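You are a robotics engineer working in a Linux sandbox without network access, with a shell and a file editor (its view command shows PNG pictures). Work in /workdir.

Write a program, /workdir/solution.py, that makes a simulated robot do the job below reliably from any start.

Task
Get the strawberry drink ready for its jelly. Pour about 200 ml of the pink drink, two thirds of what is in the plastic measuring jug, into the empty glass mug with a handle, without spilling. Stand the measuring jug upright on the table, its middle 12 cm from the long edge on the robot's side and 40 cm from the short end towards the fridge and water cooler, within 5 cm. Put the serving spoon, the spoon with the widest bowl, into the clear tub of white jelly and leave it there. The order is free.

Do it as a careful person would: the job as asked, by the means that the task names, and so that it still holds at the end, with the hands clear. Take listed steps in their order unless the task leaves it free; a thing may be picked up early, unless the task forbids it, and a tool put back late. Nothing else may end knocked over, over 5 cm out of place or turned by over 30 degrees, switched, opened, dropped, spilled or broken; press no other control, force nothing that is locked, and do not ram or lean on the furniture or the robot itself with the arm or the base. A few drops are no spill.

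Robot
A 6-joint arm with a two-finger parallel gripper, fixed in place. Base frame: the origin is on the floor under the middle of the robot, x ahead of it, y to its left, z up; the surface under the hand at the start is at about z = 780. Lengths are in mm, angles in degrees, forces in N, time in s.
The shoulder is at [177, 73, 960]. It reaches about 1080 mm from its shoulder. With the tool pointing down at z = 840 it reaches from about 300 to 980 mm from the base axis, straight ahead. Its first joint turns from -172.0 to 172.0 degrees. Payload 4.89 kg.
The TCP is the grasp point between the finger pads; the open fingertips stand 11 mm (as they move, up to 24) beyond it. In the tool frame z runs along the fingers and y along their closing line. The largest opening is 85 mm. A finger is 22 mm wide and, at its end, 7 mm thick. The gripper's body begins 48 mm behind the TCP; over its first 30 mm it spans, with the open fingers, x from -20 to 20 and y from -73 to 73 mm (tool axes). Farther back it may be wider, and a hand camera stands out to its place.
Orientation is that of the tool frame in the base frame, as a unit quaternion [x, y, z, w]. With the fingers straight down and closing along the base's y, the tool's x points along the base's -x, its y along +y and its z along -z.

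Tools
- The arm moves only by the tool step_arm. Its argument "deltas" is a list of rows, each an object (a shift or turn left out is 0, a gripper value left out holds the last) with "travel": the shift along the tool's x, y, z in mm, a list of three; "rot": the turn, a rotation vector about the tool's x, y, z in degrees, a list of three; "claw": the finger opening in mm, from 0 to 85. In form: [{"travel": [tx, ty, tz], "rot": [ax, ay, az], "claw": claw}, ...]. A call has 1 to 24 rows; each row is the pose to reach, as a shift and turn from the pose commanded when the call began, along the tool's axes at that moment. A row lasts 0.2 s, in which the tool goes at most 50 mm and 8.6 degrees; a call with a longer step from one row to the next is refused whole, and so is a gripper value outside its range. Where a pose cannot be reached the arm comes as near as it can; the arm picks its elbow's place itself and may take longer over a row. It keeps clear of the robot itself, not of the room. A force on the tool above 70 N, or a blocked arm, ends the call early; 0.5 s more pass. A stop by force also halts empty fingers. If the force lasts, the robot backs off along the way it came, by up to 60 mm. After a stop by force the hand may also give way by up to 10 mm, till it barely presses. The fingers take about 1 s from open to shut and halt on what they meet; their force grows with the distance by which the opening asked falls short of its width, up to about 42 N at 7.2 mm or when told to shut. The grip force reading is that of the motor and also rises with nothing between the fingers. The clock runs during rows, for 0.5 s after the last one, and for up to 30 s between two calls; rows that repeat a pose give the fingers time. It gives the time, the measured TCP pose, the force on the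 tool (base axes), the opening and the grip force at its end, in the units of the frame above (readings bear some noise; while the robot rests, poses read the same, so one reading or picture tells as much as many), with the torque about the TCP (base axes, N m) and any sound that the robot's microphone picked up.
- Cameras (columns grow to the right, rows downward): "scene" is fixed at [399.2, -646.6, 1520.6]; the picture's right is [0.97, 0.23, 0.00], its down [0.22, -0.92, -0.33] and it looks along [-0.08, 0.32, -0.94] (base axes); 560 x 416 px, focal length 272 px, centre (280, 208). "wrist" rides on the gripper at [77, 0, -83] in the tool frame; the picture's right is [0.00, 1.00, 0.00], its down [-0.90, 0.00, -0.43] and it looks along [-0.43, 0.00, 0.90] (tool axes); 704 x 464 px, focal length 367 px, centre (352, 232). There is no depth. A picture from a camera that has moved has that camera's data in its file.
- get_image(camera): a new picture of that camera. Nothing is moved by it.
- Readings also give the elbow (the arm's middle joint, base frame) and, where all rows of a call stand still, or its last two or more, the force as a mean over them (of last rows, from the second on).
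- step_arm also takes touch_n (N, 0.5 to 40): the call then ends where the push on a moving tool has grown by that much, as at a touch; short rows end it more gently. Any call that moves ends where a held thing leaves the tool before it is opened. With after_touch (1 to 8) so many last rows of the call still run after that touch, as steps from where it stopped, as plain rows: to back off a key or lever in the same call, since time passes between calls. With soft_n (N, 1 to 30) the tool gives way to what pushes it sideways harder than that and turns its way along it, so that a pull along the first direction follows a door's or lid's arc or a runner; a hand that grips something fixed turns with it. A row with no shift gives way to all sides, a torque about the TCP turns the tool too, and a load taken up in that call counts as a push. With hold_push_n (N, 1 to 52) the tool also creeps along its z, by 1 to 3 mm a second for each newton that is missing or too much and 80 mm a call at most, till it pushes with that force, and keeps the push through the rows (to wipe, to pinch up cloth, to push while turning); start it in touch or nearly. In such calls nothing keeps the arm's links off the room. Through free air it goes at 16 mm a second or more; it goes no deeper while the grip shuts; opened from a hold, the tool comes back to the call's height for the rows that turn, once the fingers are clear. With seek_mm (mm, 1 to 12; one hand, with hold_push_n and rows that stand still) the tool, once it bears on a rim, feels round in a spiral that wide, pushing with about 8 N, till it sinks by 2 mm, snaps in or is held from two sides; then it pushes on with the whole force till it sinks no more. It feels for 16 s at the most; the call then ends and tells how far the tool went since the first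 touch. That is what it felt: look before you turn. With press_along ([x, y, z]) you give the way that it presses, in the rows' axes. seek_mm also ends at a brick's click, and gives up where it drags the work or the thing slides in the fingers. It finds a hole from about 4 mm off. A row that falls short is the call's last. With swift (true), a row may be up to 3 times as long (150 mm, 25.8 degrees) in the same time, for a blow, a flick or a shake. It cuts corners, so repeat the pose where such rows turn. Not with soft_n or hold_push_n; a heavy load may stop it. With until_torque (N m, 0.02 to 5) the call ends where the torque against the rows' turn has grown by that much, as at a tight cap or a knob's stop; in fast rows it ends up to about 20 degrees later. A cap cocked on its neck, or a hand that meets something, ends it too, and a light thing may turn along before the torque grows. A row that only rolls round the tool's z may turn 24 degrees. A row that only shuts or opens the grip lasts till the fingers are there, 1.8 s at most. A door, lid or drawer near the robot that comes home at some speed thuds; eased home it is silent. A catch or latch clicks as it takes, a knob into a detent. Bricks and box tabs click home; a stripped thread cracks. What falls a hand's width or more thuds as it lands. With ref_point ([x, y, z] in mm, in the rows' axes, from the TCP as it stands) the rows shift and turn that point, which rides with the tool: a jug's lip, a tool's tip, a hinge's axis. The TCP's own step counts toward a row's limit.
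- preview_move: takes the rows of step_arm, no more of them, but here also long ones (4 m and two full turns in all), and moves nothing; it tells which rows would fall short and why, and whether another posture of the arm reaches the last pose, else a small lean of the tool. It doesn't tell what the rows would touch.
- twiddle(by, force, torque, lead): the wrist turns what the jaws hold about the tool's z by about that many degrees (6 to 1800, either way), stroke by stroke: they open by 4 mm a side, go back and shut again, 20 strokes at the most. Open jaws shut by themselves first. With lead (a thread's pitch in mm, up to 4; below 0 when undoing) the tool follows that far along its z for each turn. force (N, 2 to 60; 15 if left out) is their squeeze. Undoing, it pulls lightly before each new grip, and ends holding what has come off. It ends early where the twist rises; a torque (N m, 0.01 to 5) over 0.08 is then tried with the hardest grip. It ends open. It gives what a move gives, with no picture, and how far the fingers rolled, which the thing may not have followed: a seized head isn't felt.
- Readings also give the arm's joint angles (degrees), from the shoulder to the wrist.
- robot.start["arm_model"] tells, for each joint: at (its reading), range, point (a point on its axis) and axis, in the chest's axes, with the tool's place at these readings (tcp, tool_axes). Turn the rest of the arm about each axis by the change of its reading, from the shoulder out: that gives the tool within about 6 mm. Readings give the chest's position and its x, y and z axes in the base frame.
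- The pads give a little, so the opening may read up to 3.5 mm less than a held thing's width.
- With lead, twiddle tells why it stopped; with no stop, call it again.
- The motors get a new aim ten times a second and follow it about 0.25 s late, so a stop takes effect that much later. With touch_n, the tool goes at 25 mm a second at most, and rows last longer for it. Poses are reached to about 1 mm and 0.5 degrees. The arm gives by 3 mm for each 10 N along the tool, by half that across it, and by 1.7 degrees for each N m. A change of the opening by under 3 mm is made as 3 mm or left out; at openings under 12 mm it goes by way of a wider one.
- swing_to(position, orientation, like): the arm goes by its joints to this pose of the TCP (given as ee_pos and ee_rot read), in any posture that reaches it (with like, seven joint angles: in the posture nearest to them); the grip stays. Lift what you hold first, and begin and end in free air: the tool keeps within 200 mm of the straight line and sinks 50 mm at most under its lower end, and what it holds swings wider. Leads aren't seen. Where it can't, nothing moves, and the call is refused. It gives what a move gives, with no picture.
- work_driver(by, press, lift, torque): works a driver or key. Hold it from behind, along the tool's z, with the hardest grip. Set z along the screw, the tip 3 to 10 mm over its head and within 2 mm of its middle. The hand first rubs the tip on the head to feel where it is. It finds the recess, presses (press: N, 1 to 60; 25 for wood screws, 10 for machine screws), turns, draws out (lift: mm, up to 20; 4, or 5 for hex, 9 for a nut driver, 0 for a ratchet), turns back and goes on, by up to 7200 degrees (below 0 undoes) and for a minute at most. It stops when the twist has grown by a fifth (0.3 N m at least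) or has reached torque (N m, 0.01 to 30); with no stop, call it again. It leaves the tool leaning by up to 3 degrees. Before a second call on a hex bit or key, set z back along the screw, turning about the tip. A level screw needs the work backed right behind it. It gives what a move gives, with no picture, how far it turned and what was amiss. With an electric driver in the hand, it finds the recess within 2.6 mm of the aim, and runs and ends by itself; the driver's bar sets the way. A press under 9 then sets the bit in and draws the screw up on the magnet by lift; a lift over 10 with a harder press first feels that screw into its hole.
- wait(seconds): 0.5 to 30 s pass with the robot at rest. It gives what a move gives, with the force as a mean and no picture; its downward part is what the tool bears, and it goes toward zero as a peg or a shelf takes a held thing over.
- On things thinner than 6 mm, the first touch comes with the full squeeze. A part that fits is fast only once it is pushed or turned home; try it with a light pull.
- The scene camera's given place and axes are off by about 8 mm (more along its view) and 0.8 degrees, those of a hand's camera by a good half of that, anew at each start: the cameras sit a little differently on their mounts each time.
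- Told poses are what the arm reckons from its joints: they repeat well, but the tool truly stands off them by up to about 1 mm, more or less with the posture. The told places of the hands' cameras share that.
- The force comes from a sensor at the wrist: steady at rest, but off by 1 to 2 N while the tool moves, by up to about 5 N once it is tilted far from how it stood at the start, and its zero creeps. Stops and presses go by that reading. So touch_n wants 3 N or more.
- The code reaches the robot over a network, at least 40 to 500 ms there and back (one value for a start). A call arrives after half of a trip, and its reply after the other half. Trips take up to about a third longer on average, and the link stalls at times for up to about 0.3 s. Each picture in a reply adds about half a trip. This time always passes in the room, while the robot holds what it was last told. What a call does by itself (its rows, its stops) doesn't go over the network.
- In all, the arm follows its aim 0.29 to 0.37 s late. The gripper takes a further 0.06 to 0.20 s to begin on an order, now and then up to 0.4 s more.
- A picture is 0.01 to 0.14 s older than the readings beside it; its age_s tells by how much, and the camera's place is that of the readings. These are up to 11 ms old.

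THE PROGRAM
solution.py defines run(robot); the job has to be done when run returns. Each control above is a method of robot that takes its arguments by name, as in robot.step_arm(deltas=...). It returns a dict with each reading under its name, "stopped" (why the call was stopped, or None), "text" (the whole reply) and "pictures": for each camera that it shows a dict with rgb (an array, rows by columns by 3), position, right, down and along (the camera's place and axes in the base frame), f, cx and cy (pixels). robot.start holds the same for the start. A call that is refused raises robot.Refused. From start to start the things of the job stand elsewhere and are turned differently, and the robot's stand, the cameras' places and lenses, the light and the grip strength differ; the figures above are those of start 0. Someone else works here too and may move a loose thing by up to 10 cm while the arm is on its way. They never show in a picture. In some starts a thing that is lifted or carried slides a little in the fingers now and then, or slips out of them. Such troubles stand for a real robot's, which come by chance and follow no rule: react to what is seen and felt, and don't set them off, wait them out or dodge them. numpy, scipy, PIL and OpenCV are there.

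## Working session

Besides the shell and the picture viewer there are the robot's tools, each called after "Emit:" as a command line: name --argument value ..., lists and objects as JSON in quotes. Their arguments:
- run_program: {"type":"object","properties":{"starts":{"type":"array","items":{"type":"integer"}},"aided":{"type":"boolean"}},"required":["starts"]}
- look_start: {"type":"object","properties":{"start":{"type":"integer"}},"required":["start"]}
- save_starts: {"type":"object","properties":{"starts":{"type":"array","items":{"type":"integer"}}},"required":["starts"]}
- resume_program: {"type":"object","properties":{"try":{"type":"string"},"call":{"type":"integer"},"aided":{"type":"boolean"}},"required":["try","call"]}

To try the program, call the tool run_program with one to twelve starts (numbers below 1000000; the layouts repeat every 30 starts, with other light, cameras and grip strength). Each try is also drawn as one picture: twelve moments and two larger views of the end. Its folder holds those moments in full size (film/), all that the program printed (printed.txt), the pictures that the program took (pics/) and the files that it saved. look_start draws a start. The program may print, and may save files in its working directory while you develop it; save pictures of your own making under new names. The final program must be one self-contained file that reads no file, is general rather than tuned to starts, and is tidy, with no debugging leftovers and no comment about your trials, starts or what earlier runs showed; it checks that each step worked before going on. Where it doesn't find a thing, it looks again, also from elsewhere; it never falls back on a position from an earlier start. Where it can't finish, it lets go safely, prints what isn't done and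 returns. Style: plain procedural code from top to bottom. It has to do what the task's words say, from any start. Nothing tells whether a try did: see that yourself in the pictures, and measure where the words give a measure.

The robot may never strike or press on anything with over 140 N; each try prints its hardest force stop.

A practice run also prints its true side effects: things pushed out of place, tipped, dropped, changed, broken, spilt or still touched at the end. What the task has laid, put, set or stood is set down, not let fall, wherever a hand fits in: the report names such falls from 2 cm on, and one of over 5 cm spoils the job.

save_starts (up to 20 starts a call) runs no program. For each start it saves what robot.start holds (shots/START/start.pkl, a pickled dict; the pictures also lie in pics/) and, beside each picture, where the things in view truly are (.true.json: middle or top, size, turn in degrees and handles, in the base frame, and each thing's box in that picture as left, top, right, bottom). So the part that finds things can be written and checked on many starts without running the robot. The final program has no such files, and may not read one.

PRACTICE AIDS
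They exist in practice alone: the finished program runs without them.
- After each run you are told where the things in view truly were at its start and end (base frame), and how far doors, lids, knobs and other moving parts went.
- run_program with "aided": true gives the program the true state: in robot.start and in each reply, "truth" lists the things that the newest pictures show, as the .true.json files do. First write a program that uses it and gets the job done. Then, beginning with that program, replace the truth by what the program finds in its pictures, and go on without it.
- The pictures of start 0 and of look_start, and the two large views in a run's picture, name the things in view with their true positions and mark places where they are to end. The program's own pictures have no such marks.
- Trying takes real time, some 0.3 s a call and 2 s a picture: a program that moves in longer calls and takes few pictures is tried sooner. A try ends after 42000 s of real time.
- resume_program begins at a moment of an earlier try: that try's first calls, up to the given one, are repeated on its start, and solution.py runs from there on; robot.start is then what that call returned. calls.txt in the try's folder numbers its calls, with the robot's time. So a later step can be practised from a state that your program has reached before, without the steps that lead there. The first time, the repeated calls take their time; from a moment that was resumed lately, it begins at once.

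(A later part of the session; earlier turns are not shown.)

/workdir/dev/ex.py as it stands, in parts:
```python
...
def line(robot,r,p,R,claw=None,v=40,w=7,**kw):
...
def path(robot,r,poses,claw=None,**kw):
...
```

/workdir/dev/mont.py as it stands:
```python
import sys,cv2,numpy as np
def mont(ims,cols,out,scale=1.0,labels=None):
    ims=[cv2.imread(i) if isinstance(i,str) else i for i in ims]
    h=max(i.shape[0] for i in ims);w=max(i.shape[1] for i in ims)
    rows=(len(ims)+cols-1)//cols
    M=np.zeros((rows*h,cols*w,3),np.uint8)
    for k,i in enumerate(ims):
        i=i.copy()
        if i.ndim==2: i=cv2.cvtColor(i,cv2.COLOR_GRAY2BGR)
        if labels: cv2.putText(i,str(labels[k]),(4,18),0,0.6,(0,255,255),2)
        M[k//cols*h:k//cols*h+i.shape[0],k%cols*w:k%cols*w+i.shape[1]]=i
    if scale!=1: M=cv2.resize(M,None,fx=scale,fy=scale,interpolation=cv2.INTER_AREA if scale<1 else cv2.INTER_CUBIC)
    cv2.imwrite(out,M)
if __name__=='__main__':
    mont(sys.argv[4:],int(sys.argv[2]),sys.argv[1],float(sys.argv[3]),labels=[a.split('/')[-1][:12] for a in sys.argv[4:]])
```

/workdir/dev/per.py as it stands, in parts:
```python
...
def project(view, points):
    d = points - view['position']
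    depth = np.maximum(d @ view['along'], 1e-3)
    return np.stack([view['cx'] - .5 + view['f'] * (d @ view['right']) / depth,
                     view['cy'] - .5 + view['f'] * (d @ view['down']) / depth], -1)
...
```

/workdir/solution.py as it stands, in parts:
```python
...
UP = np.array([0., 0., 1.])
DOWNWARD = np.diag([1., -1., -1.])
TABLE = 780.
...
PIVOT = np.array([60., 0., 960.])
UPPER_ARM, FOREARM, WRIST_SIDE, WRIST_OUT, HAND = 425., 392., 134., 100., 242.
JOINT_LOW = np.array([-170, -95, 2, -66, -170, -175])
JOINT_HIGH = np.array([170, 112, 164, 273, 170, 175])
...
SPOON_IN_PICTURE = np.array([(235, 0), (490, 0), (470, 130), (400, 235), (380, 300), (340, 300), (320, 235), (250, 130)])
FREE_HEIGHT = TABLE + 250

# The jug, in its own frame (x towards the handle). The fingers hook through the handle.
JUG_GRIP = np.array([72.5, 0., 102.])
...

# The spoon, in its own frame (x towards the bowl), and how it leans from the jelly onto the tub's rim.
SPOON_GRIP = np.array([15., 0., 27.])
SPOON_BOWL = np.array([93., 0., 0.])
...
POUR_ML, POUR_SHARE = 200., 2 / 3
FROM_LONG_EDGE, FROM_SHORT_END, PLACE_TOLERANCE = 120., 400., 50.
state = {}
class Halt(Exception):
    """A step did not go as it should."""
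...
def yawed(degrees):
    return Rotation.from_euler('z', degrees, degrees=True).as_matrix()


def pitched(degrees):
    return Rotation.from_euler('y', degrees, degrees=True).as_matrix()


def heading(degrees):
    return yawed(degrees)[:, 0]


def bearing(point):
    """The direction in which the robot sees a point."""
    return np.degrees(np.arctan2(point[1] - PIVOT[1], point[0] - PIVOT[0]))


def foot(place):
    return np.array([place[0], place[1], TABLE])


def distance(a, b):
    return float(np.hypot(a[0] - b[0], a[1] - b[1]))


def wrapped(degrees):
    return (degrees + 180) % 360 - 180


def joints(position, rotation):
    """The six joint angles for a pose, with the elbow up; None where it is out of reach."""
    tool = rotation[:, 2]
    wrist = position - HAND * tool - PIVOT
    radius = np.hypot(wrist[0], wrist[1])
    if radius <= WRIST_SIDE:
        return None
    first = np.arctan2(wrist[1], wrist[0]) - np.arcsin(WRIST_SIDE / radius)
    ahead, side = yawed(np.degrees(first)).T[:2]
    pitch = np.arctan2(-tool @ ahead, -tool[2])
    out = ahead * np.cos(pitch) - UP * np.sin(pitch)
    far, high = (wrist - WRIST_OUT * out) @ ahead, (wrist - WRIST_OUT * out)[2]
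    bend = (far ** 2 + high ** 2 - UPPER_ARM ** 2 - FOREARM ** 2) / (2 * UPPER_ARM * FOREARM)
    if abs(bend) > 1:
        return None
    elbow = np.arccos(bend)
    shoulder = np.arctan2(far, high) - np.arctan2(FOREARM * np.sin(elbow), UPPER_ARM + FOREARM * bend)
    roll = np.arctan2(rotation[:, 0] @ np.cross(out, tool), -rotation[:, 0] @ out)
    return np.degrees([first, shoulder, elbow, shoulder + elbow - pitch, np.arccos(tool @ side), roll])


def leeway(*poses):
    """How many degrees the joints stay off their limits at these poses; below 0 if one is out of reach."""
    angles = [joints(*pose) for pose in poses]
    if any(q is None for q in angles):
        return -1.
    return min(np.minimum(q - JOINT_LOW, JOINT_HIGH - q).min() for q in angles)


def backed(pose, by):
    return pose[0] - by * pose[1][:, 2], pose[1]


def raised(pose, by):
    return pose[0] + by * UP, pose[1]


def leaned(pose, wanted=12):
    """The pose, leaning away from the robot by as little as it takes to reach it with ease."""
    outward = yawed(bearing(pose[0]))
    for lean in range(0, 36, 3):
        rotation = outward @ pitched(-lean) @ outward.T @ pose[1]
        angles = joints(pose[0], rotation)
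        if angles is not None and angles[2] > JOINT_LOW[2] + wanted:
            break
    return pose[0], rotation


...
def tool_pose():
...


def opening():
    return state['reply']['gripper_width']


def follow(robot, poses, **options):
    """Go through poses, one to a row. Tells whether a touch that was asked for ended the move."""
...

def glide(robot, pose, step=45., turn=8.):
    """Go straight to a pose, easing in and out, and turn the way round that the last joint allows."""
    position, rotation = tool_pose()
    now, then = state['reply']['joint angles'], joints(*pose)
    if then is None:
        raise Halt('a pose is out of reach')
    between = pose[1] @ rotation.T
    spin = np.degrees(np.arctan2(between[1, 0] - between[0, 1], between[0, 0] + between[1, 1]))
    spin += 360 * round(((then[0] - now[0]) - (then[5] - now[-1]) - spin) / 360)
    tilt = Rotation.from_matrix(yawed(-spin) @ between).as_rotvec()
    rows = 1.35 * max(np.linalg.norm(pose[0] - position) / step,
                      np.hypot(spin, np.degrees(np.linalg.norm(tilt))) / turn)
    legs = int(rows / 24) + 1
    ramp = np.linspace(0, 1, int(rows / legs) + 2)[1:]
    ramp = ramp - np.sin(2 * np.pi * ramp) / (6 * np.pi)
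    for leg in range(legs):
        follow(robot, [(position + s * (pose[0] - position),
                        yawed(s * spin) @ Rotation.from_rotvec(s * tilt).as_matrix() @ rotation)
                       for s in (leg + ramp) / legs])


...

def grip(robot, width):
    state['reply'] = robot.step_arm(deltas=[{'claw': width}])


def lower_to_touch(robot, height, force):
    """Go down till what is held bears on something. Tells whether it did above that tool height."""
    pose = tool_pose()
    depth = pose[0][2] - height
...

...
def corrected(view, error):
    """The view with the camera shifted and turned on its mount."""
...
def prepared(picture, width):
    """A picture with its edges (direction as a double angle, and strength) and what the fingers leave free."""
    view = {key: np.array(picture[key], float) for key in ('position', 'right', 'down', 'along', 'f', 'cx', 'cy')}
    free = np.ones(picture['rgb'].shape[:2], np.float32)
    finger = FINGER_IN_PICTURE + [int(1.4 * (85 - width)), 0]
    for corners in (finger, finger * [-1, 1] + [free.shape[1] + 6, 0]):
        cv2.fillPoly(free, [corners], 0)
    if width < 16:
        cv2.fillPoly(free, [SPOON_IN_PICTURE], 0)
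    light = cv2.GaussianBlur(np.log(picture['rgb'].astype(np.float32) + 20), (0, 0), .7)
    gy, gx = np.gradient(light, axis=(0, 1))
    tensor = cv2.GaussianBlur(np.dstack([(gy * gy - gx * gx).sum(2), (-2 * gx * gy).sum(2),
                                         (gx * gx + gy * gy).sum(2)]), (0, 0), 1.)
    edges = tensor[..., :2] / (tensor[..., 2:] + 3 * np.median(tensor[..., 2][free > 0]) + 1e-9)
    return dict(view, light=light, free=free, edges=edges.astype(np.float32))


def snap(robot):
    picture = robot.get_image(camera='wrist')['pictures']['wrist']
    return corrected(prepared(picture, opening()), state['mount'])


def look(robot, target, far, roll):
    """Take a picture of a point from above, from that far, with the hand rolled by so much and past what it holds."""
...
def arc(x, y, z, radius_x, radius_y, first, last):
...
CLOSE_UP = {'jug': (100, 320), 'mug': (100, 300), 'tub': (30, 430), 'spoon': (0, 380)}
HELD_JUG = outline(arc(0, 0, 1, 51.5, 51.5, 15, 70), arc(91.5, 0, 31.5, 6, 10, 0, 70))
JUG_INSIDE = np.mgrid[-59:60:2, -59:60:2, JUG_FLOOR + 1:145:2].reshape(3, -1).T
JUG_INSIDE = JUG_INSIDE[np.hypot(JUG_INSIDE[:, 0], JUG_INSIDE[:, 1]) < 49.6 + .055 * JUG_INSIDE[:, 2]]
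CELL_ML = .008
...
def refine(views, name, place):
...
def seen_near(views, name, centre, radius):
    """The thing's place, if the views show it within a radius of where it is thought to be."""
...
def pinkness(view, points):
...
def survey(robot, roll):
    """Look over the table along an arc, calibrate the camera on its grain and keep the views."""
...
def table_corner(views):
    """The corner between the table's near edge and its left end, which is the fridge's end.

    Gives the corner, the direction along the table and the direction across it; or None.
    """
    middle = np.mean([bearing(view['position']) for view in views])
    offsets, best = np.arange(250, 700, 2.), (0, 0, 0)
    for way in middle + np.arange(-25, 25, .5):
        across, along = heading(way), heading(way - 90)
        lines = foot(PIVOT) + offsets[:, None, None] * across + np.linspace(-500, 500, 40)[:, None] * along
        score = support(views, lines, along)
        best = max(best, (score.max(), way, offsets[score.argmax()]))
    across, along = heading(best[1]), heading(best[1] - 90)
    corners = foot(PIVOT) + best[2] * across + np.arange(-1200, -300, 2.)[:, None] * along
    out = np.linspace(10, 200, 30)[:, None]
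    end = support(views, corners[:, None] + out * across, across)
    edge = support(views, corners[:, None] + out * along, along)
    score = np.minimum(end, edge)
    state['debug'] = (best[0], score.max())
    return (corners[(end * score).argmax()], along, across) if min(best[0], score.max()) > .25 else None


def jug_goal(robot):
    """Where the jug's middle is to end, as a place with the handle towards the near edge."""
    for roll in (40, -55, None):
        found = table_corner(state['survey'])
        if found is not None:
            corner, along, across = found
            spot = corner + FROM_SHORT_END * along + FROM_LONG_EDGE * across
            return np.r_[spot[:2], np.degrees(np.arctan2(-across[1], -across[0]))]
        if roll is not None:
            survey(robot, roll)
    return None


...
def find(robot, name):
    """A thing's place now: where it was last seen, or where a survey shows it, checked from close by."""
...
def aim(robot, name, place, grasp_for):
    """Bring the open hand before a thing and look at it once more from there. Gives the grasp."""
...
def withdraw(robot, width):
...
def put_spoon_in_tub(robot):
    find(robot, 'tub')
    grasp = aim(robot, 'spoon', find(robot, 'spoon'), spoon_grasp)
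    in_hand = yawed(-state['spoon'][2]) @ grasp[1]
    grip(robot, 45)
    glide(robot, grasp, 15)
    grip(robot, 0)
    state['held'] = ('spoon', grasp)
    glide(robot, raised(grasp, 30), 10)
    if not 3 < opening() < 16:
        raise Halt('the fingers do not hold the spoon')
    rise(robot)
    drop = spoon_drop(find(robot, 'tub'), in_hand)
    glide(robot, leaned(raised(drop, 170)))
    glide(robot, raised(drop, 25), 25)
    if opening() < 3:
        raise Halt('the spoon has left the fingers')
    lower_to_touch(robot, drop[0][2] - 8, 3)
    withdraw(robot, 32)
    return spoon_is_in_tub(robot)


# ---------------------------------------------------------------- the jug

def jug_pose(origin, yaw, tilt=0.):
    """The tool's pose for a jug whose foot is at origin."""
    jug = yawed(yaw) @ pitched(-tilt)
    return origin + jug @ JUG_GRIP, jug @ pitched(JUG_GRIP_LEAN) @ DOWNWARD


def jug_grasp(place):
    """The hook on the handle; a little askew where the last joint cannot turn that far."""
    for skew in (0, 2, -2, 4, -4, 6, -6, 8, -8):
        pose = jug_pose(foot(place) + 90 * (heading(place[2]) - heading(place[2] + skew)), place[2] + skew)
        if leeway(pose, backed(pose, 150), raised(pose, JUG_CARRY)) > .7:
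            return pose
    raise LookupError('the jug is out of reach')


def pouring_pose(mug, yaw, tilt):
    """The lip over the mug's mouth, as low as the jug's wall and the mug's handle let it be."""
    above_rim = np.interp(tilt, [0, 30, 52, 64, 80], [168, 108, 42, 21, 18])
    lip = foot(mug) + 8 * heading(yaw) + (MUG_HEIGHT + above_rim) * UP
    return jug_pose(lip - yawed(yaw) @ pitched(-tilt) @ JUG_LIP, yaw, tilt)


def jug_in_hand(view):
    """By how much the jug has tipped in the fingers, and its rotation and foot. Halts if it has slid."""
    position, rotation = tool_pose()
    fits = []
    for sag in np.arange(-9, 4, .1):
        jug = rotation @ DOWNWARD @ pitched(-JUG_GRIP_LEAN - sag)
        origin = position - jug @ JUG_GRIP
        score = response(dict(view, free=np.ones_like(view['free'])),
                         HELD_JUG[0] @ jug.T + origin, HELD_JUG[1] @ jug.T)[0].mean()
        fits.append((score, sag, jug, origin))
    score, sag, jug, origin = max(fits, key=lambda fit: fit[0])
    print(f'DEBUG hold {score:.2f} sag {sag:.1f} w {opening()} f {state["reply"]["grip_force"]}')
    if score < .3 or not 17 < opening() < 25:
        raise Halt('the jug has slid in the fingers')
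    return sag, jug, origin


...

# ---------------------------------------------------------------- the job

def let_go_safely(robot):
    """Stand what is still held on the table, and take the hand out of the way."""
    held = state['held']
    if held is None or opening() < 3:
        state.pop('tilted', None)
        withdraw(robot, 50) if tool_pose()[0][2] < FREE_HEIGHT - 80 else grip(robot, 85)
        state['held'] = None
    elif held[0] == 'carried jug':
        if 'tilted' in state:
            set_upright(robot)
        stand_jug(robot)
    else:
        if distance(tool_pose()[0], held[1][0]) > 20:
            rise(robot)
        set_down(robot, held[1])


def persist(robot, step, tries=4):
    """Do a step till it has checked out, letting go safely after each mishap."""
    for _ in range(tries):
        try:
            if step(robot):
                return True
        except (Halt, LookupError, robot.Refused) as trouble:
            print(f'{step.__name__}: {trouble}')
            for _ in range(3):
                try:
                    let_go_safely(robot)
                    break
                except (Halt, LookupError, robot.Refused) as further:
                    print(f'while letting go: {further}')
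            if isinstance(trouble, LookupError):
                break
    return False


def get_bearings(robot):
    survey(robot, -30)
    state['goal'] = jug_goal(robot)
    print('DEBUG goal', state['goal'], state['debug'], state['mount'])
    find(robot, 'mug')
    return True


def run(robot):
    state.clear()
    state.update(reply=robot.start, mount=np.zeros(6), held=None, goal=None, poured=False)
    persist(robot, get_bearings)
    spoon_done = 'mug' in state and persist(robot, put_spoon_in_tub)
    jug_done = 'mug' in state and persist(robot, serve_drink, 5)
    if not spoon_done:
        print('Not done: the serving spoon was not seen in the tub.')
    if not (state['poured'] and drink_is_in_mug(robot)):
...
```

```bash
cd /workdir && cp dev/solution_v2.py solution.py && python3 - <<'E'
s=open('solution.py').read()
def rep(a,b,n=1):
    global s
    assert s.count(a)>=1,a
    s=s.replace(a,b)
def between(a,b,new):
    global s
    i=s.index(a);j=s.index(b,i) if b else len(s)
    s=s[:i]+new+s[j:]
between("# The jug, in its own frame","# The spoon, in its own","""# The jug, in its own frame (x towards the handle), and the tool's pose in it for the two holds.
# From above the fingers take the handle whichever way it points; that serves to shift the jug just off the table.
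# From the side one finger passes through the handle, which then cannot slip out; that serves to carry and pour.
FROM_ABOVE = np.array([72.5, 0., 102.]), Rotation.from_euler('y', 15, degrees=True).as_matrix() @ DOWNWARD
FROM_SIDE = np.array([98.5, 0., 109.]), np.array([[0., 1., 0.], [0., 0., 1.], [1., 0., 0.]])
JUG_LIP = np.array([-70., 0., 145.])
JUG_FLOOR = 3.
JUG_CARRY = 180.
MUG_HEIGHT = 132.
SAFE_TILT = 48
FLOW_LEAD = 2.

""")
rep("SPOON_GRIP = np.array([15., 0., 27.])","SPOON_GRIP = np.array([12., 0., 26.])")
between("def joints(","def leeway(",'''def joints(position, rotation):
    """The six joint angles for a pose; None where it is out of reach.

    The elbow is up, and for a nearly level tool the wrist is turned over, which keeps it off the table.
    """
    tool = rotation[:, 2]
    flip = 1 if tool[2] < -.6 else -1
    wrist = position - HAND * tool - PIVOT
    radius = np.hypot(wrist[0], wrist[1])
    if radius <= WRIST_SIDE:
        return None
    first = np.arctan2(wrist[1], wrist[0]) - np.arcsin(WRIST_SIDE / radius)
    ahead, side = yawed(np.degrees(first)).T[:2]
    pitch = np.arctan2(-flip * tool @ ahead, -flip * tool[2])
    out = ahead * np.cos(pitch) - UP * np.sin(pitch)
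    far, high = (wrist - WRIST_OUT * out) @ ahead, (wrist - WRIST_OUT * out)[2]
    bend = (far ** 2 + high ** 2 - UPPER_ARM ** 2 - FOREARM ** 2) / (2 * UPPER_ARM * FOREARM)
    if abs(bend) > 1:
        return None
    elbow = np.arccos(bend)
    shoulder = np.arctan2(far, high) - np.arctan2(FOREARM * np.sin(elbow), UPPER_ARM + FOREARM * bend)
    roll = np.arctan2(rotation[:, 0] @ np.cross(out, tool), -rotation[:, 0] @ out)
    return np.degrees([first, shoulder, elbow, shoulder + elbow - pitch, flip * np.arccos(tool @ side), roll])


''')
rep("""    return min(np.minimum(q - JOINT_LOW, JOINT_HIGH - q).min() for q in angles)""",
"""    return min(min(*(q - JOINT_LOW), *(JOINT_HIGH - q), abs(q[4]) - 10) for q in angles)""")
between("def glide(","def grip(",'''def glide(robot, pose, step=45., turn=8., about=np.zeros(3)):
    """Go to a pose, easing in and out, with a point of the tool on a straight line.

    The turn goes the way round that the last joint allows.
    """
    then = joints(*pose)
    if then is None:
        raise Halt('a pose is out of reach')
    if then[4] * state['reply']['joint angles'][5] < 0:
        turn_wrist_over(robot)
    now = state['reply']['joint angles']
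    position, rotation = tool_pose()
    between = pose[1] @ rotation.T
    spin = np.degrees(np.arctan2(between[1, 0] - between[0, 1], between[0, 0] + between[1, 1]))
    spin += 360 * round(((then[0] - now[0]) - (then[5] - now[6]) - spin) / 360)
    tilt = Rotation.from_matrix(yawed(-spin) @ between).as_rotvec()
    start, end = position + rotation @ about, pose[0] + pose[1] @ about
    rows = 1.35 * max(np.linalg.norm(end - start) / step, np.hypot(spin, np.degrees(np.linalg.norm(tilt))) / turn)
    legs = int(rows / 24) + 1
    ramp = np.linspace(0, 1, int(rows / legs) + 2)[1:]
    ramp = ramp - np.sin(2 * np.pi * ramp) / (6 * np.pi)
    for leg in range(legs):
        shares = (leg + ramp) / legs
        turns = [yawed(s * spin) @ Rotation.from_rotvec(s * tilt).as_matrix() @ rotation for s in shares]
        follow(robot, [(start + s * (end - start) - r @ about, r) for s, r in zip(shares, turns)])


def turn_wrist_over(robot):
    """Change between the postures for a downward and a level tool, high in free air."""
    position = foot(PIVOT + 560 * heading(-30)) + 420 * UP
    poses = [(position, yawed(150) @ DOWNWARD), (position, yawed(-120) @ pitched(0) @ FROM_SIDE[1])]
    if state['reply']['joint angles'][5] < 0:
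        poses.reverse()
    rise(robot)
    glide(robot, poses[0])
    state['reply'] = robot.swing_to(position=position.tolist(),
                                    orientation=Rotation.from_matrix(poses[1][1]).as_quat().tolist(),
                                    like=np.insert(joints(*poses[1]), 2, 0).tolist())
    if state['reply']['stopped']:
        raise Halt(state['reply']['stopped'])


def rise(robot, step=30.):
    pose = tool_pose()
    if pose[0][2] < FREE_HEIGHT - 3:
        glide(robot, leaned(raised(pose, FREE_HEIGHT - pose[0][2])), step)


''')
rep(" @ pitched(0) @ FROM_SIDE"," @ FROM_SIDE")
rep("if angles is not None and angles[2] > JOINT_LOW[2] + wanted:","if angles is not None and angles[2] > JOINT_LOW[2] + wanted:")
between("# ---------------------------------------------------------------- the jug","# ---------------------------------------------------------------- the job",'''# ---------------------------------------------------------------- the jug

def jug_pose(hold, origin, yaw, tilt=0.):
    """The tool's pose for a jug whose foot is at origin."""
    jug = yawed(yaw) @ pitched(-tilt)
    return origin + jug @ hold[0], jug @ hold[1]


def top_grasp(place):
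    """The hold from above; a little askew where the last joint cannot turn that far."""
    for skew in (0, 2, -2, 4, -4, 6, -6, 8, -8):
        yaw = place[2] + skew
        pose = jug_pose(FROM_ABOVE, foot(place) + 90 * (heading(place[2]) - heading(yaw)), yaw)
        if leeway(pose, backed(pose, 150)) > .7:
            return pose
    raise LookupError('the jug is out of reach')


def set_down(robot, pose, width):
    """Lower what is held from above a pose till the table bears it, and let go."""
    if tool_pose()[0][2] > pose[0][2] + 45:
        glide(robot, (np.r_[pose[0][:2], tool_pose()[0][2]], pose[1]), 30, 7)
        glide(robot, raised(pose, 30), 15)
    for _ in range(2):
        if not lower_to_touch(robot, pose[0][2] - 4, 4) or tool_pose()[0][2] < pose[0][2] + 3:
            break
    withdraw(robot, width)


def jug_stands_at(spot, tolerance):
    return distance(state['jug'], spot) < tolerance and abs(wrapped(state['jug'][2] - spot[2])) < 12


def shift_jug(robot, spot):
    """Move the jug to a spot a finger's width above the table, and turn it where it is farther from the mug."""
    grasp = aim(robot, 'jug', state['jug'], top_grasp)
    grip(robot, 50)
    glide(robot, grasp, 20)
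    grip(robot, 0)
    if not 15 < opening() < 26:
        raise Halt('the fingers do not hold the jug')
    state['held'] = (None, 50)
    jug, goal = state['jug'], top_grasp(spot)
    axis = -FROM_ABOVE[1].T @ FROM_ABOVE[0]
    glide(robot, raised(grasp, 12), 6)
    if distance(jug, state['mug']) < distance(spot, state['mug']):
        midway = goal[0] + (goal[1] - grasp[1]) @ axis, grasp[1]
    else:
        midway = grasp[0] + (grasp[1] - goal[1]) @ axis, goal[1]
    state['jug'] = spot
    if leeway(midway) > .5:
        glide(robot, raised(midway, 12), 20, 7, axis)
    glide(robot, raised(goal, 12), 20, 7, axis)
    set_down(robot, goal, 50)


def serving_spot(goal):
    """Where the jug stands for the hold from the side: at its goal, or along the edge till the hand clears the mug."""
    yaw = goal[2] - 15
    for shift in range(0, 200, 10):
        spot = foot(goal) - 8 * heading(yaw) - shift * heading(goal[2])
        along, across = (foot(state['mug']) - spot) @ yawed(yaw)[:, :2]
        if np.hypot(along - FROM_SIDE[0][0], max(across - 30, 0)) > 165:
            break
    return np.r_[spot[:2], yaw]


def look_from_side(robot):
    """Look at the standing jug across the table's edge. Notes its place and gives its content."""
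    jug = state['jug']
    rotation = yawed(jug[2]) @ FROM_SIDE[1] @ pitched(-20)
    rise(robot)
    glide(robot, (foot(jug) - 130 * heading(jug[2] + 90) + 20 * heading(jug[2]) + 215 * UP, rotation))
    view = snap(robot)
    place = seen_near([view], 'jug', jug, 130)
    if place is None:
        raise Halt('the jug is not where it was')
    state['jug'] = place
    return gauge(view, place)


def gauge(view, place):
    return 300.


def hook_jug(robot):
    """Pass a finger through the handle from the side and lift the jug."""
    grip(robot, 25)
    for gap in (100, 60):
        glide(robot, backed(jug_pose(FROM_SIDE, foot(state['jug']), state['jug'][2]), gap), 25)
        view = snap(robot)
        print('DEBUG side', gap, refine([view], 'jug', state['jug']), state['jug'])
    grasp = jug_pose(FROM_SIDE, foot(state['jug']), state['jug'][2])
    glide(robot, grasp, 15)
    grip(robot, 0)
    if not 7 < opening() < 16:
        raise Halt('the fingers do not hold the jug')
    state['held'] = (grasp, 25)
    snap(robot)
    glide(robot, raised(grasp, 25), 6)
    hold_in_hand(snap(robot))
    glide(robot, raised(grasp, JUG_CARRY), 15)


def hold_in_hand(view):
    print('DEBUG hold', opening(), state['reply']['grip_force'])
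    return FROM_SIDE


def pouring_pose(hold, mug, yaw, tilt):
    """The lip over the mug's mouth, as low as the jug's wall and the mug's handle let it be."""
    above_rim = np.interp(tilt, [0, 30, 52, 64, 80], [JUG_CARRY + 13, 118, 44, 23, 20])
    lip = foot(mug) + 8 * heading(yaw) + (MUG_HEIGHT + above_rim) * UP
    return jug_pose(hold, lip - yawed(yaw) @ pitched(-tilt) @ JUG_LIP, yaw, tilt)


def way_to_mug(mug, yaw):
    """The pose from which the camera sees the mug beside the held jug, and the next one, over the mug."""
    return [jug_pose(FROM_SIDE, foot(mug) + yawed(yaw) @ offset + JUG_CARRY * UP, yaw)
            for offset in ([-235, -160, 0], [-130, -20, 0])]


def pouring_yaw(mug):
    """The handle's direction with which the arm has most room for the pour."""
    room, yaw = max((leeway(*way_to_mug(mug, yaw), *(pouring_pose(FROM_SIDE, mug, yaw, tilt) for tilt in (0, 50, 80))),
                     yaw) for yaw in bearing(mug) - np.arange(95, 136, 5))
    if room < 3:
        raise LookupError('the mug is out of reach')
    return yaw


def tilt_that_keeps(content):
    tilts = np.arange(80, 45, -1)
    kept = [CELL_ML * np.count_nonzero((JUG_INSIDE - JUG_LIP) @ pitched(-tilt)[2] < 0) for tilt in tilts]
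    return np.interp(content, kept, tilts)


def pour(robot, content, keep):
    """Carry the jug to the mug and tilt it, in one go, as far as leaves that much in it."""
    mug = state['mug']
    yaw = pouring_yaw(mug)
    beside, over = way_to_mug(mug, yaw)
    glide(robot, beside, 30, 7)
    view = snap(robot)
    hold_in_hand(view)
    if seen_near([view], 'mug', mug, 12) is None:
        print('DEBUG the mug is not where it was')
    glide(robot, over, 30)
    glide(robot, pouring_pose(FROM_SIDE, mug, yaw, 0), 30)
    state['tilted'] = (mug, yaw)
    tilts = SAFE_TILT * np.sin(np.linspace(0, np.pi / 2, 19)[1:]) ** 2
    follow(robot, [pouring_pose(FROM_SIDE, mug, yaw, tilt) for tilt in tilts])
    hold = hold_in_hand(snap(robot))
    brim, top = max(tilt_that_keeps(content) - 3, SAFE_TILT), tilt_that_keeps(keep) + FLOW_LEAD
    tilts = np.r_[np.arange(SAFE_TILT, brim, 2.), np.arange(brim, top, 1.), np.full(10, top)]
    print('DEBUG pour to', top, len(tilts))
    follow(robot, [pouring_pose(hold, mug, yaw, tilt) for tilt in tilts])
    hold_in_hand(snap(robot))
    follow(robot, [pouring_pose(hold, mug, yaw, tilt) for tilt in np.r_[np.arange(top, SAFE_TILT, -2.5), SAFE_TILT]])
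    hold_in_hand(snap(robot))
    set_upright(robot)
    glide(robot, over, 30)
    hold_in_hand(snap(robot))


def set_upright(robot):
    mug, yaw = state.pop('tilted')
    now = np.degrees(np.arccos(min(tool_pose()[1][2, 0], 1)))
    tilts = now * np.cos(np.linspace(0, np.pi / 2, 21)[1:]) ** 2
    follow(robot, [pouring_pose(FROM_SIDE, mug, yaw, tilt) for tilt in tilts])


def drink_is_in_mug(robot):
    view = look(robot, foot(state['mug']) + 60 * UP, 330, 0)
    rings = [foot(state['mug']) + np.array(arc(0, 0, z, radius, radius, 0, 360)) for z, radius in ((45, 20), (0, 110))]
    inside, around = (np.median(pinkness(view, ring)) for ring in rings)
    print('DEBUG pink', inside, around)
    return inside > around + .15


def serve_drink(robot):
    spot = serving_spot(state['goal'])
    find(robot, 'jug')
    if not jug_stands_at(spot, 25):
        shift_jug(robot, spot)
        find(robot, 'jug')
    find(robot, 'mug')
    content = look_from_side(robot)
    keep = state.setdefault('keep', content - (POUR_ML + POUR_SHARE * content) / 2)
    hook_jug(robot)
    pour(robot, content, keep)
    set_down(robot, *state['held'])
    look_from_side(robot)
    return True


def stand_jug(robot):
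    """Bring the jug to its goal, or as near to it as the mug lets it stand."""
    goal = state['goal']
    jug = find(robot, 'jug')
    if distance(foot(jug) + 8 * heading(jug[2]), goal) < PLACE_TOLERANCE / 2:
        return True
    away = foot(goal) - foot(find(robot, 'mug'))
    spot = foot(goal) + np.clip(165 / np.linalg.norm(away) - 1, 0, 1) * away
    shift_jug(robot, np.r_[(spot - 8 * heading(goal[2] - 90))[:2], goal[2] - 90])
    jug = find(robot, 'jug')
    return distance(foot(jug) + 8 * heading(jug[2]), goal) < PLACE_TOLERANCE - 10


''')
between("def let_go_safely","def persist",'''def let_go_safely(robot):
    """Stand what is still held on the table, and take the hand out of the way."""
    if 'tilted' in state:
        set_upright(robot)
    if state['held'] is None or opening() < 3:
        withdraw(robot, min(opening() + 25, 50))
    else:
        pose, width = state['held']
        if pose is None:
            pose = np.r_[tool_pose()[0][:2], TABLE + FROM_ABOVE[0][2]], tool_pose()[1]
        set_down(robot, pose, width)


''')
between("def get_bearings",None,'''def get_bearings(robot):
    survey(robot, -30)
    state['goal'] = jug_goal(robot)
    print('DEBUG goal', state['goal'].round(1), 'mount', state['mount'].round(2).tolist())
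    find(robot, 'mug')
    return True


def run(robot):
    state.clear()
    state.update(reply=robot.start, mount=np.zeros(6), held=None)
    persist(robot, get_bearings)
    persist(robot, serve_drink, 1)
    persist(robot, stand_jug)
    print(drink_is_in_mug(robot))
''')
rep("np.degrees(np.arctan2(-across[1], -across[0]))]","np.degrees(np.arctan2(along[1], along[0]))]")
rep("state['held'] = ('spoon', grasp)","state['held'] = (grasp, 45)")
rep("    state['debug'] = (best[0], score.max())\n","")
between("HELD_JUG =","JUG_INSIDE = np.mgrid","")
rep("""    picture = robot.get_image(camera='wrist')['pictures']['wrist']
""","""    reply = robot.get_image(camera='wrist')
    picture = reply['pictures']['wrist']
    if 'truth' in reply and state['reply']['joint angles'][5] < 0:  # DEBUG
        import pickle, sys  # DEBUG
        state.setdefault('log', []).append(dict(picture=picture, truth=reply['truth'], pose=tool_pose(), width=opening(), mount=state['mount'], jug=state['jug'], mug=state['mug'], held=bool(state['held']), by=sys._getframe(1).f_code.co_name))  # DEBUG
        pickle.dump(state['log'], open('side.pkl', 'wb'))  # DEBUG
""")
rep("    if width < 16:\n        cv2.fillPoly(free, [SPOON_IN_PICTURE], 0)","    if width < 16 and view['along'][2] < -.6:\n        cv2.fillPoly(free, [SPOON_IN_PICTURE], 0)")
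open('solution.py','w').write(s)
E
python3 - <<'E'
import sys;sys.path.insert(0,'/workdir')
import solution as S,numpy as np
position = S.foot(S.PIVOT + 560 * S.heading(-30)) + 420 * S.UP
print(S.joints(position, S.yawed(150) @ S.DOWNWARD).round(), S.joints(position, S.yawed(-120) @ S.FROM_SIDE[1]).round())
R=S.yawed(-150) @ S.FROM_SIDE[1] @ S.pitched(-20);print(R[:,2])
for m in ([490,-270],[396,-376],[300,-480],[513,-488],[480,-530],[360,-360],[560,-580]):
    m=np.r_[m,0.];S.state['mug']=m
    y=S.pouring_yaw(m);print(m,round(y-S.bearing(m)),round(S.leeway(*S.way_to_mug(m,y),*(S.pouring_pose(S.FROM_SIDE,m,y,t) for t in (0,50,80)))),S.serving_spot(np.array([697,-187,-135.])).round())
E
```

```text
[-44.   8.  73.  81.  90. -14.] [-55. -13. 114.  11. -65.   0.]
[ 0.46984631 -0.81379768 -0.34202014]
[ 490. -270.    0.] -105 26 [ 732. -155. -150.]
[ 396. -376.    0.] -105 26 [ 704. -183. -150.]
[ 300. -480.    0.] -105 30 [ 704. -183. -150.]
[ 513. -488.    0.] -105 46 [ 704. -183. -150.]
[ 480. -530.    0.] -105 48 [ 704. -183. -150.]
[ 360. -360.    0.] -100 23 [ 704. -183. -150.]
[ 560. -580.    0.] -100 54 [ 704. -183. -150.]
```

Emit:
run_program --starts '[2,0,15,1]' --aided true

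```text
start 2: the program ran to its end; ended at 220 s after 92 calls; force stops 0; side effects: none; picture: runs/030_start2/film.png
truly, at the start (base frame, mm): measuring jug middle [719.0, -114.0, 852.0], turned 51.0 degrees; glass mug middle [410.0, -359.0, 846.0], turned 44.0 degrees; table front strip top [442.0, -442.0, 780.0], turned -135.0 degrees; serving spoon middle [440.0, -608.0, 791.0], turned 55.0 degrees; clear plastic tub middle [715.0, -612.0, 812.0], turned 38.0 degrees
truly, at the end (base frame, mm): measuring jug middle [690.0, -189.0, 852.0], turned -155.0 degrees; glass mug middle [410.0, -359.0, 846.0], turned 44.0 degrees; table front strip top [442.0, -442.0, 780.0], turned -135.0 degrees; serving spoon middle [440.0, -608.0, 791.0], turned 55.0 degrees; clear plastic tub middle [715.0, -612.0, 812.0], turned 38.0 degrees
DEBUG goal [ 695.3 -184.1 -134.9] mount [-0.17, 2.56, 6.72, -0.17, 0.31, 0.03]
DEBUG seen mug 0.55 [ 395.7 -375.7   -2.4] n=2 t=44.0
DEBUG seen jug 0.66 [ 711.3 -127.3   50.8] n=2 t=54.3
DEBUG seen jug 0.76 [ 711.4 -127.8   51. ] n=1 t=60.9
DEBUG seen jug 0.75 [ 705.2 -181.3 -150.3] n=2 t=97.3
DEBUG seen mug 0.54 [ 395.7 -375.6   -1.5] n=2 t=106.3
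DEBUG seen jug 0.60 [ 704.5 -181.7 -150.8] n=1 t=117.1
DEBUG side 100 (np.float64(0.5343677823814443), array([ 704.72485007, -184.046931  , -141.15469422])) [ 704.45542327 -181.69217505 -150.79755985]
DEBUG side 60 (np.float64(0.5050676952497204), array([ 704.07160065, -183.78985926, -147.92816228])) [ 704.45542327 -181.69217505 -150.79755985]
DEBUG hold 10.4 20.7
DEBUG hold 10.4 20.8
DEBUG seen mug 0.50 [ 394.9 -376.9    1.7] n=1 t=141.0
DEBUG hold 10.4 21.3
DEBUG pour to 71.32666666666667 30
DEBUG hold 10.1 20.7
DEBUG hold 10.1 20.6
DEBUG hold 9.7 20.2
DEBUG seen jug 0.59 [ 706.2 -183.  -156.2] n=1 t=197.4
DEBUG seen jug 0.74 [ 706.3 -183.1  204.4] n=2 t=214.6
DEBUG pink 0.9174886 0.102725506
True

start 0: the program ran to its end; ended at 166 s after 91 calls; force stops 0; side effects: none; picture: runs/030_start0/film.png
truly, at the start (base frame, mm): measuring jug middle [700.0, -307.0, 852.0], turned -163.0 degrees; glass mug middle [525.0, -467.0, 846.0], turned 59.0 degrees; table front strip top [442.0, -513.0, 780.0], turned -135.0 degrees; serving spoon middle [170.0, -806.0, 791.0], turned 74.0 degrees; clear plastic tub middle [666.0, -644.0, 812.0], turned 43.0 degrees
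truly, at the end (base frame, mm): measuring jug middle [689.0, -258.0, 852.0], turned -150.0 degrees; glass mug middle [525.0, -467.0, 846.0], turned 59.0 degrees; table front strip top [442.0, -513.0, 780.0], turned -135.0 degrees; serving spoon middle [170.0, -806.0, 791.0], turned 74.0 degrees; clear plastic tub middle [666.0, -644.0, 812.0], turned 43.0 degrees; coconut jelly middle [666.0, -645.0, 790.0]; artificial flower bunch middle [496.0, -839.0, 877.0], turned -135.0 degrees
DEBUG goal [ 692.8 -254.3 -134.8] mount [-1.66, -2.07, -4.68, -0.2, -0.58, 0.19]
DEBUG seen mug 0.56 [ 5.164e+02 -4.880e+02 -4.000e-01] n=2 t=34.0
DEBUG seen jug 0.74 [ 716.7 -301.6  197.2] n=2 t=41.4
DEBUG seen jug 0.77 [ 718.2 -301.9  196.7] n=1 t=46.8
DEBUG seen jug 0.76 [ 703.9 -249.8 -150.5] n=2 t=70.9
DEBUG seen mug 0.56 [ 516.  -488.5   -1.5] n=2 t=77.3
DEBUG seen jug 0.62 [ 703.2 -249.1 -150.6] n=1 t=86.2
DEBUG side 100 (np.float64(0.5294821459031377), array([ 700.61864863, -250.4593388 , -146.86114705])) [ 703.18695131 -249.11093163 -150.59821695]
DEBUG side 60 (np.float64(0.5361171156711297), array([ 705.9577256 , -249.83865223, -149.57400664])) [ 703.18695131 -249.11093163 -150.59821695]
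DEBUG hold 10.5 42.2
DEBUG hold 10.7 42.0
DEBUG seen mug 0.49 [ 513.6 -484.9    3.9] n=1 t=103.1
DEBUG hold 10.5 42.0
DEBUG pour to 71.32666666666667 30
DEBUG hold 10.5 41.5
DEBUG hold 10.5 41.7
DEBUG hold 10.5 41.5
DEBUG seen jug 0.60 [ 703.6 -249.6 -150. ] n=1 t=149.5
DEBUG seen jug 0.74 [ 704.7 -250.2 -150.7] n=2 t=162.6
DEBUG pink 0.7737107 0.14887118
True

start 15: the program ran to its end; ended at 188 s after 92 calls; force stops 0; side effects: none; picture: runs/030_start15/film.png
truly, at the start (base frame, mm): measuring jug middle [595.0, -422.0, 852.0], turned -59.0 degrees; glass mug middle [499.0, -540.0, 846.0], turned -38.0 degrees; table front strip top [407.0, -477.0, 780.0], turned -135.0 degrees; serving spoon middle [177.0, -689.0, 791.0], turned -100.0 degrees; clear plastic tub middle [725.0, -652.0, 812.0], turned -35.0 degrees
truly, at the end (base frame, mm): measuring jug middle [652.0, -226.0, 852.0], turned -151.0 degrees; glass mug middle [499.0, -540.0, 846.0], turned -38.0 degrees; table front strip top [407.0, -477.0, 780.0], turned -135.0 degrees; serving spoon middle [177.0, -689.0, 791.0], turned -100.0 degrees; clear plastic tub middle [725.0, -652.0, 812.0], turned -35.0 degrees; artificial flower bunch middle [461.0, -803.0, 877.0], turned -135.0 degrees; woven flower basket middle [476.0, -807.0, 826.0], turned -135.0 degrees; coconut jelly middle [724.0, -652.0, 790.0]
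DEBUG goal [ 659.7 -220.3 -135. ] mount [4.49, -0.5, 0.32, 0.17, -0.28, -0.0]
DEBUG seen mug 0.52 [ 484.8 -526.7   -0.9] n=2 t=38.3
DEBUG seen jug 0.63 [ 589.8 -409.2  301.2] n=2 t=45.5
DEBUG seen jug 0.71 [ 587.5 -410.4  301.8] n=1 t=55.8
DEBUG seen jug 0.75 [ 668.5 -215.1 -150.4] n=2 t=85.7
DEBUG seen mug 0.52 [ 485.  -525.9   -1.4] n=2 t=93.0
DEBUG seen jug 0.60 [ 667.5 -215.1 -150.3] n=1 t=102.6
DEBUG side 100 (np.float64(0.5667168626410298), array([ 669.07776505, -214.62461468, -147.10055477])) [ 667.53885074 -215.14445855 -150.27043905]
DEBUG side 60 (np.float64(0.4635646579585759), array([ 669.55421753, -216.58756173, -151.62842908])) [ 667.53885074 -215.14445855 -150.27043905]
DEBUG hold 10.8 38.7
DEBUG hold 10.8 37.9
DEBUG seen mug 0.58 [ 328.8 -734.2  -15.3] n=1 t=120.7
DEBUG the mug is not where it was
DEBUG hold 10.4 37.8
DEBUG pour to 71.32666666666667 30
DEBUG hold 10.4 38.4
DEBUG hold 10.4 37.7
DEBUG hold 10.4 37.6
DEBUG seen jug 0.61 [ 665.9 -217.6  209.6] n=1 t=169.7
DEBUG seen jug 0.74 [ 666.8 -217.8  209.3] n=2 t=183.8
DEBUG pink 0.6162555 0.12274051
True

start 1: the program ran to its end; ended at 210 s after 113 calls; force stops 0; side effects: none; picture: runs/030_start1/film.png
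truly, at the start (base frame, mm): measuring jug middle [684.0, -205.0, 852.0], turned 123.0 degrees; glass mug middle [510.0, -283.0, 846.0], turned -34.0 degrees; table front strip top [442.0, -442.0, 780.0], turned -135.0 degrees; serving spoon middle [301.0, -564.0, 791.0], turned 112.0 degrees; clear plastic tub middle [624.0, -552.0, 812.0], turned -74.0 degrees
truly, at the end (base frame, mm): measuring jug middle [686.0, -180.0, 852.0], turned 134.0 degrees; glass mug middle [510.0, -283.0, 846.0], turned -34.0 degrees; table front strip top [442.0, -442.0, 780.0], turned -135.0 degrees; serving spoon middle [301.0, -564.0, 791.0], turned 112.0 degrees; clear plastic tub middle [624.0, -552.0, 812.0], turned -74.0 degrees
DEBUG goal [ 691.7 -183.9 -135.1] mount [2.11, -2.26, 3.24, -0.17, 0.4, -0.19]
DEBUG seen mug 0.57 [ 4.906e+02 -2.676e+02  2.000e-01] n=2 t=35.7
DEBUG seen jug 0.78 [ 691.7 -215.9  124.3] n=2 t=43.1
DEBUG seen jug 0.73 [ 692.4 -216.6  124. ] n=1 t=46.2
DEBUG seen jug 0.77 [ 734.7 -143.9  209.6] n=2 t=73.3
DEBUG seen mug 0.56 [ 490.5 -267.7    0.5] n=2 t=79.8
DEBUG seen jug 0.61 [ 733.2 -144.2  208.6] n=1 t=89.0
DEBUG side 100 (np.float64(0.518463972587532), array([ 734.81374298, -140.38991934,  212.80442136])) [ 733.21727239 -144.18409917  208.63943587]
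DEBUG side 60 (np.float64(0.5157955942152769), array([ 729.13733272, -143.04679719,  212.15565206])) [ 733.21727239 -144.18409917  208.63943587]
DEBUG hold 11.2 30.7
DEBUG hold 10.3 31.0
DEBUG seen mug 0.40 [ 485.9 -264.     1.2] n=1 t=107.2
DEBUG hold 9.7 30.5
DEBUG pour to 71.32666666666667 30
DEBUG hold 9.7 30.3
DEBUG hold 9.7 30.7
DEBUG hold 9.7 30.2
DEBUG seen jug 0.61 [ 732.  -144.4  203.3] n=1 t=153.7
DEBUG seen jug 0.76 [ 733.3 -144.4  203.9] n=2 t=168.1
DEBUG seen mug 0.65 [ 490.  -271.2   10.4] n=2 t=174.5
DEBUG seen jug 0.74 [ 733.9 -144.5  204.1] n=1 t=180.4
DEBUG seen jug 0.74 [ 696.5 -189.3 -225.4] n=2 t=206.4
DEBUG pink 0.8335047 0.06076932
True
```

```bash
cd /workdir && cat > dev/side.py <<'E'
import sys,pickle,glob;sys.path.insert(0,'/workdir/dev');sys.path.insert(0,'/workdir')
import numpy as np,cv2,solution as S
from mont import mont
def load(d):
    L=pickle.load(open(d+'/side.pkl','rb'))
    for e in L:
        e['view']=S.corrected(S.prepared(e['picture'],e['width']),e['mount'])
        e['T']={t['name']:t for t in e['truth']}
    return L
def bgr(e):return e['picture']['rgb'][...,::-1].copy()
def draw(im,v,P,c=(0,255,0)):
    for u in S.project(v,np.array(P,float)):
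        if abs(u).max()<3000: cv2.circle(im,tuple(np.round(u*8).astype(int).tolist()),6,c,-1,cv2.LINE_AA,3)
def true_place(e):
    t=e['T']['measuring jug'];return np.r_[(np.array(t['centre'])-16.5*S.heading(t['yaw']))[:2],t['yaw']]
E
python3 - <<'E'
import sys;sys.path.insert(0,'dev')
from side import *
L=load('runs/030_start2')
mont([bgr(e) for e in L],4,'view/a.png',.5,[e['by'] for e in L])
for d in sorted(glob.glob('runs/030_*')):
    print(d)
    for e in load(d):
        t=e['T'].get('measuring jug');P,Q=e['pose']
        print(' ',e['by'][:8],e['width'],round(np.degrees(np.arccos(min(1,Q[2,0]))),1),t and (t['tilt'],t['yaw'],np.round(Q.T@(t['centre']-P),1).tolist()), 'yawtool',round(np.degrees(np.arctan2(Q[1,2],Q[0,2]))-90,1))
E
```

```text
runs/030_start0
  look_fro 85.3 19.9 (0, -150.0, [-90.1, -2.8, 171.2]) yawtool -150.6
  hook_jug 24.8 0.2 (0, -150.0, [-36.7, -81.4, 100.1]) yawtool -150.5
  hook_jug 24.8 0.2 (0, -150.0, [-37.3, -81.1, 61.0]) yawtool -150.5
  hook_jug 10.5 0.3 (0, -150.0, [-36.6, -81.6, -0.1]) yawtool -150.7
  hook_jug 10.5 0.1 (0, -150.0, [-36.8, -80.8, -0.1]) yawtool -150.9
  pour 10.7 0.2 (0, -151.0, [-37.4, -80.3, -0.5]) yawtool -152.0
  pour 10.5 47.9 (48, -151.0, [-36.3, -80.6, 0.1]) yawtool -151.8
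  pour 10.5 71.6 (71, -150.0, [-35.5, -80.9, 0.3]) yawtool -152.0
  pour 10.5 47.9 (48, -151.0, [-35.6, -80.7, 0.6]) yawtool -151.8
  pour 10.5 0.1 (0, -151.0, [-35.3, -81.1, -0.1]) yawtool -151.8
  look_fro 85.3 19.7 (0, -150.0, [-90.7, -3.4, 170.8]) yawtool -150.8
runs/030_start1
  look_fro 85.1 20.0 (0, -150.0, [-90.1, -2.6, 173.3]) yawtool -150.3
  hook_jug 25.3 0.5 (0, -150.0, [-36.5, -85.4, 102.0]) yawtool -151.4
  hook_jug 25.3 0.2 (0, -150.0, [-37.0, -84.6, 62.7]) yawtool -151.4
  hook_jug 10.8 0.4 (0, -150.0, [-35.8, -81.8, 2.0]) yawtool -151.5
  hook_jug 11.2 0.2 (2, -150.0, [-38.6, -80.6, 2.6]) yawtool -150.9
  pour 10.3 0.0 (3, -137.0, [-37.9, -80.4, 1.0]) yawtool -137.2
  pour 9.7 47.5 (50, -132.0, [-34.3, -79.3, -3.7]) yawtool -137.1
  pour 9.7 71.2 (73, -126.0, [-33.9, -79.4, -3.6]) yawtool -136.9
  pour 9.7 48.0 (50, -132.0, [-34.2, -79.7, -3.4]) yawtool -136.5
  pour 9.7 0.2 (4, -134.0, [-34.8, -80.1, -3.5]) yawtool -136.7
  look_fro 85.1 20.1 (0, -156.0, [-89.7, -5.7, 172.6]) yawtool -151.6
runs/030_start15
  look_fro 85.2 20.2 (0, -150.0, [-88.6, -2.8, 172.0]) yawtool -150.3
  hook_jug 24.8 0.3 (0, -150.0, [-36.6, -82.0, 100.4]) yawtool -150.2
  hook_jug 24.8 0.2 (0, -150.0, [-37.1, -82.0, 59.9]) yawtool -150.2
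  hook_jug 10.4 0.2 (0, -151.0, [-36.5, -80.2, 0.8]) yawtool -150.3
  hook_jug 10.8 0.2 (1, -151.0, [-37.5, -79.4, 1.2]) yawtool -150.3
  pour 10.8 0.2 (1, -157.0, [-38.1, -79.8, 1.7]) yawtool -156.3
  pour 10.4 47.9 (49, -156.0, [-37.6, -79.9, 1.2]) yawtool -156.0
  pour 10.4 71.3 (71, -156.0, [-36.3, -80.9, 0.3]) yawtool -156.2
  pour 10.4 48.2 (48, -156.0, [-36.0, -80.9, 1.1]) yawtool -155.6
  pour 10.4 0.4 (0, -156.0, [-35.4, -80.6, 0.9]) yawtool -155.9
  look_fro 85.2 19.7 (0, -151.0, [-89.7, -1.3, 171.5]) yawtool -150.4
runs/030_start2
  look_fro 85.1 19.8 (0, -150.0, [-92.1, -0.9, 169.3]) yawtool -150.0
  hook_jug 24.9 0.5 (0, -150.0, [-36.4, -84.2, 99.5]) yawtool -151.1
  hook_jug 24.9 0.2 (0, -150.0, [-36.6, -82.6, 58.6]) yawtool -150.7
  hook_jug 10.4 0.3 (0, -150.0, [-36.4, -81.6, -1.3]) yawtool -150.5
  hook_jug 10.4 0.1 (3, -151.0, [-39.2, -79.4, -2.6]) yawtool -151.1
  pour 10.4 0.0 (3, -153.0, [-39.5, -79.3, -2.9]) yawtool -153.1
  pour 10.4 47.8 (50, -151.0, [-37.5, -80.8, -3.6]) yawtool -153.1
  pour 10.1 71.5 (72, -149.0, [-35.0, -82.2, -4.6]) yawtool -153.1
  pour 10.1 47.9 (48, -152.0, [-34.7, -81.5, -3.7]) yawtool -153.2
  pour 9.7 0.3 (5, -151.0, [-36.0, -79.3, -5.2]) yawtool -153.1
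  look_fro 85.1 19.9 (0, -155.0, [-89.9, -3.3, 170.4]) yawtool -150.5
```

View /workdir/view/a.png

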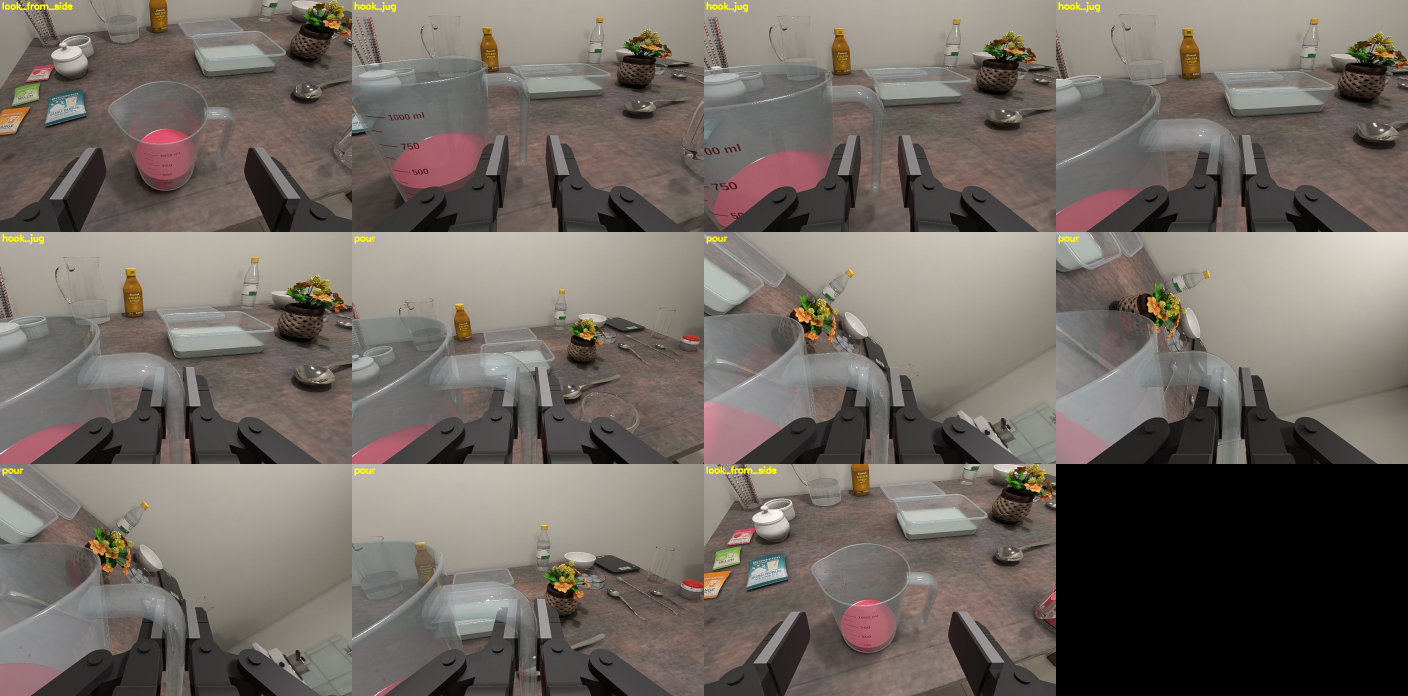

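```bash
cd /workdir && python3 - <<'E'
import sys;sys.path.insert(0,'dev')
from side import *
ims=[]
for d in ['runs/030_start2','runs/030_start15']:
    L=load(d)
    for k in (0,-1):
        e=L[k];im=cv2.resize(bgr(e)[140:400,200:500],None,fx=2.3,fy=2.3,interpolation=cv2.INTER_CUBIC)
        ims.append(im)
mont(ims,2,'view/a.png',1)
E
```

```text
(no output)
```

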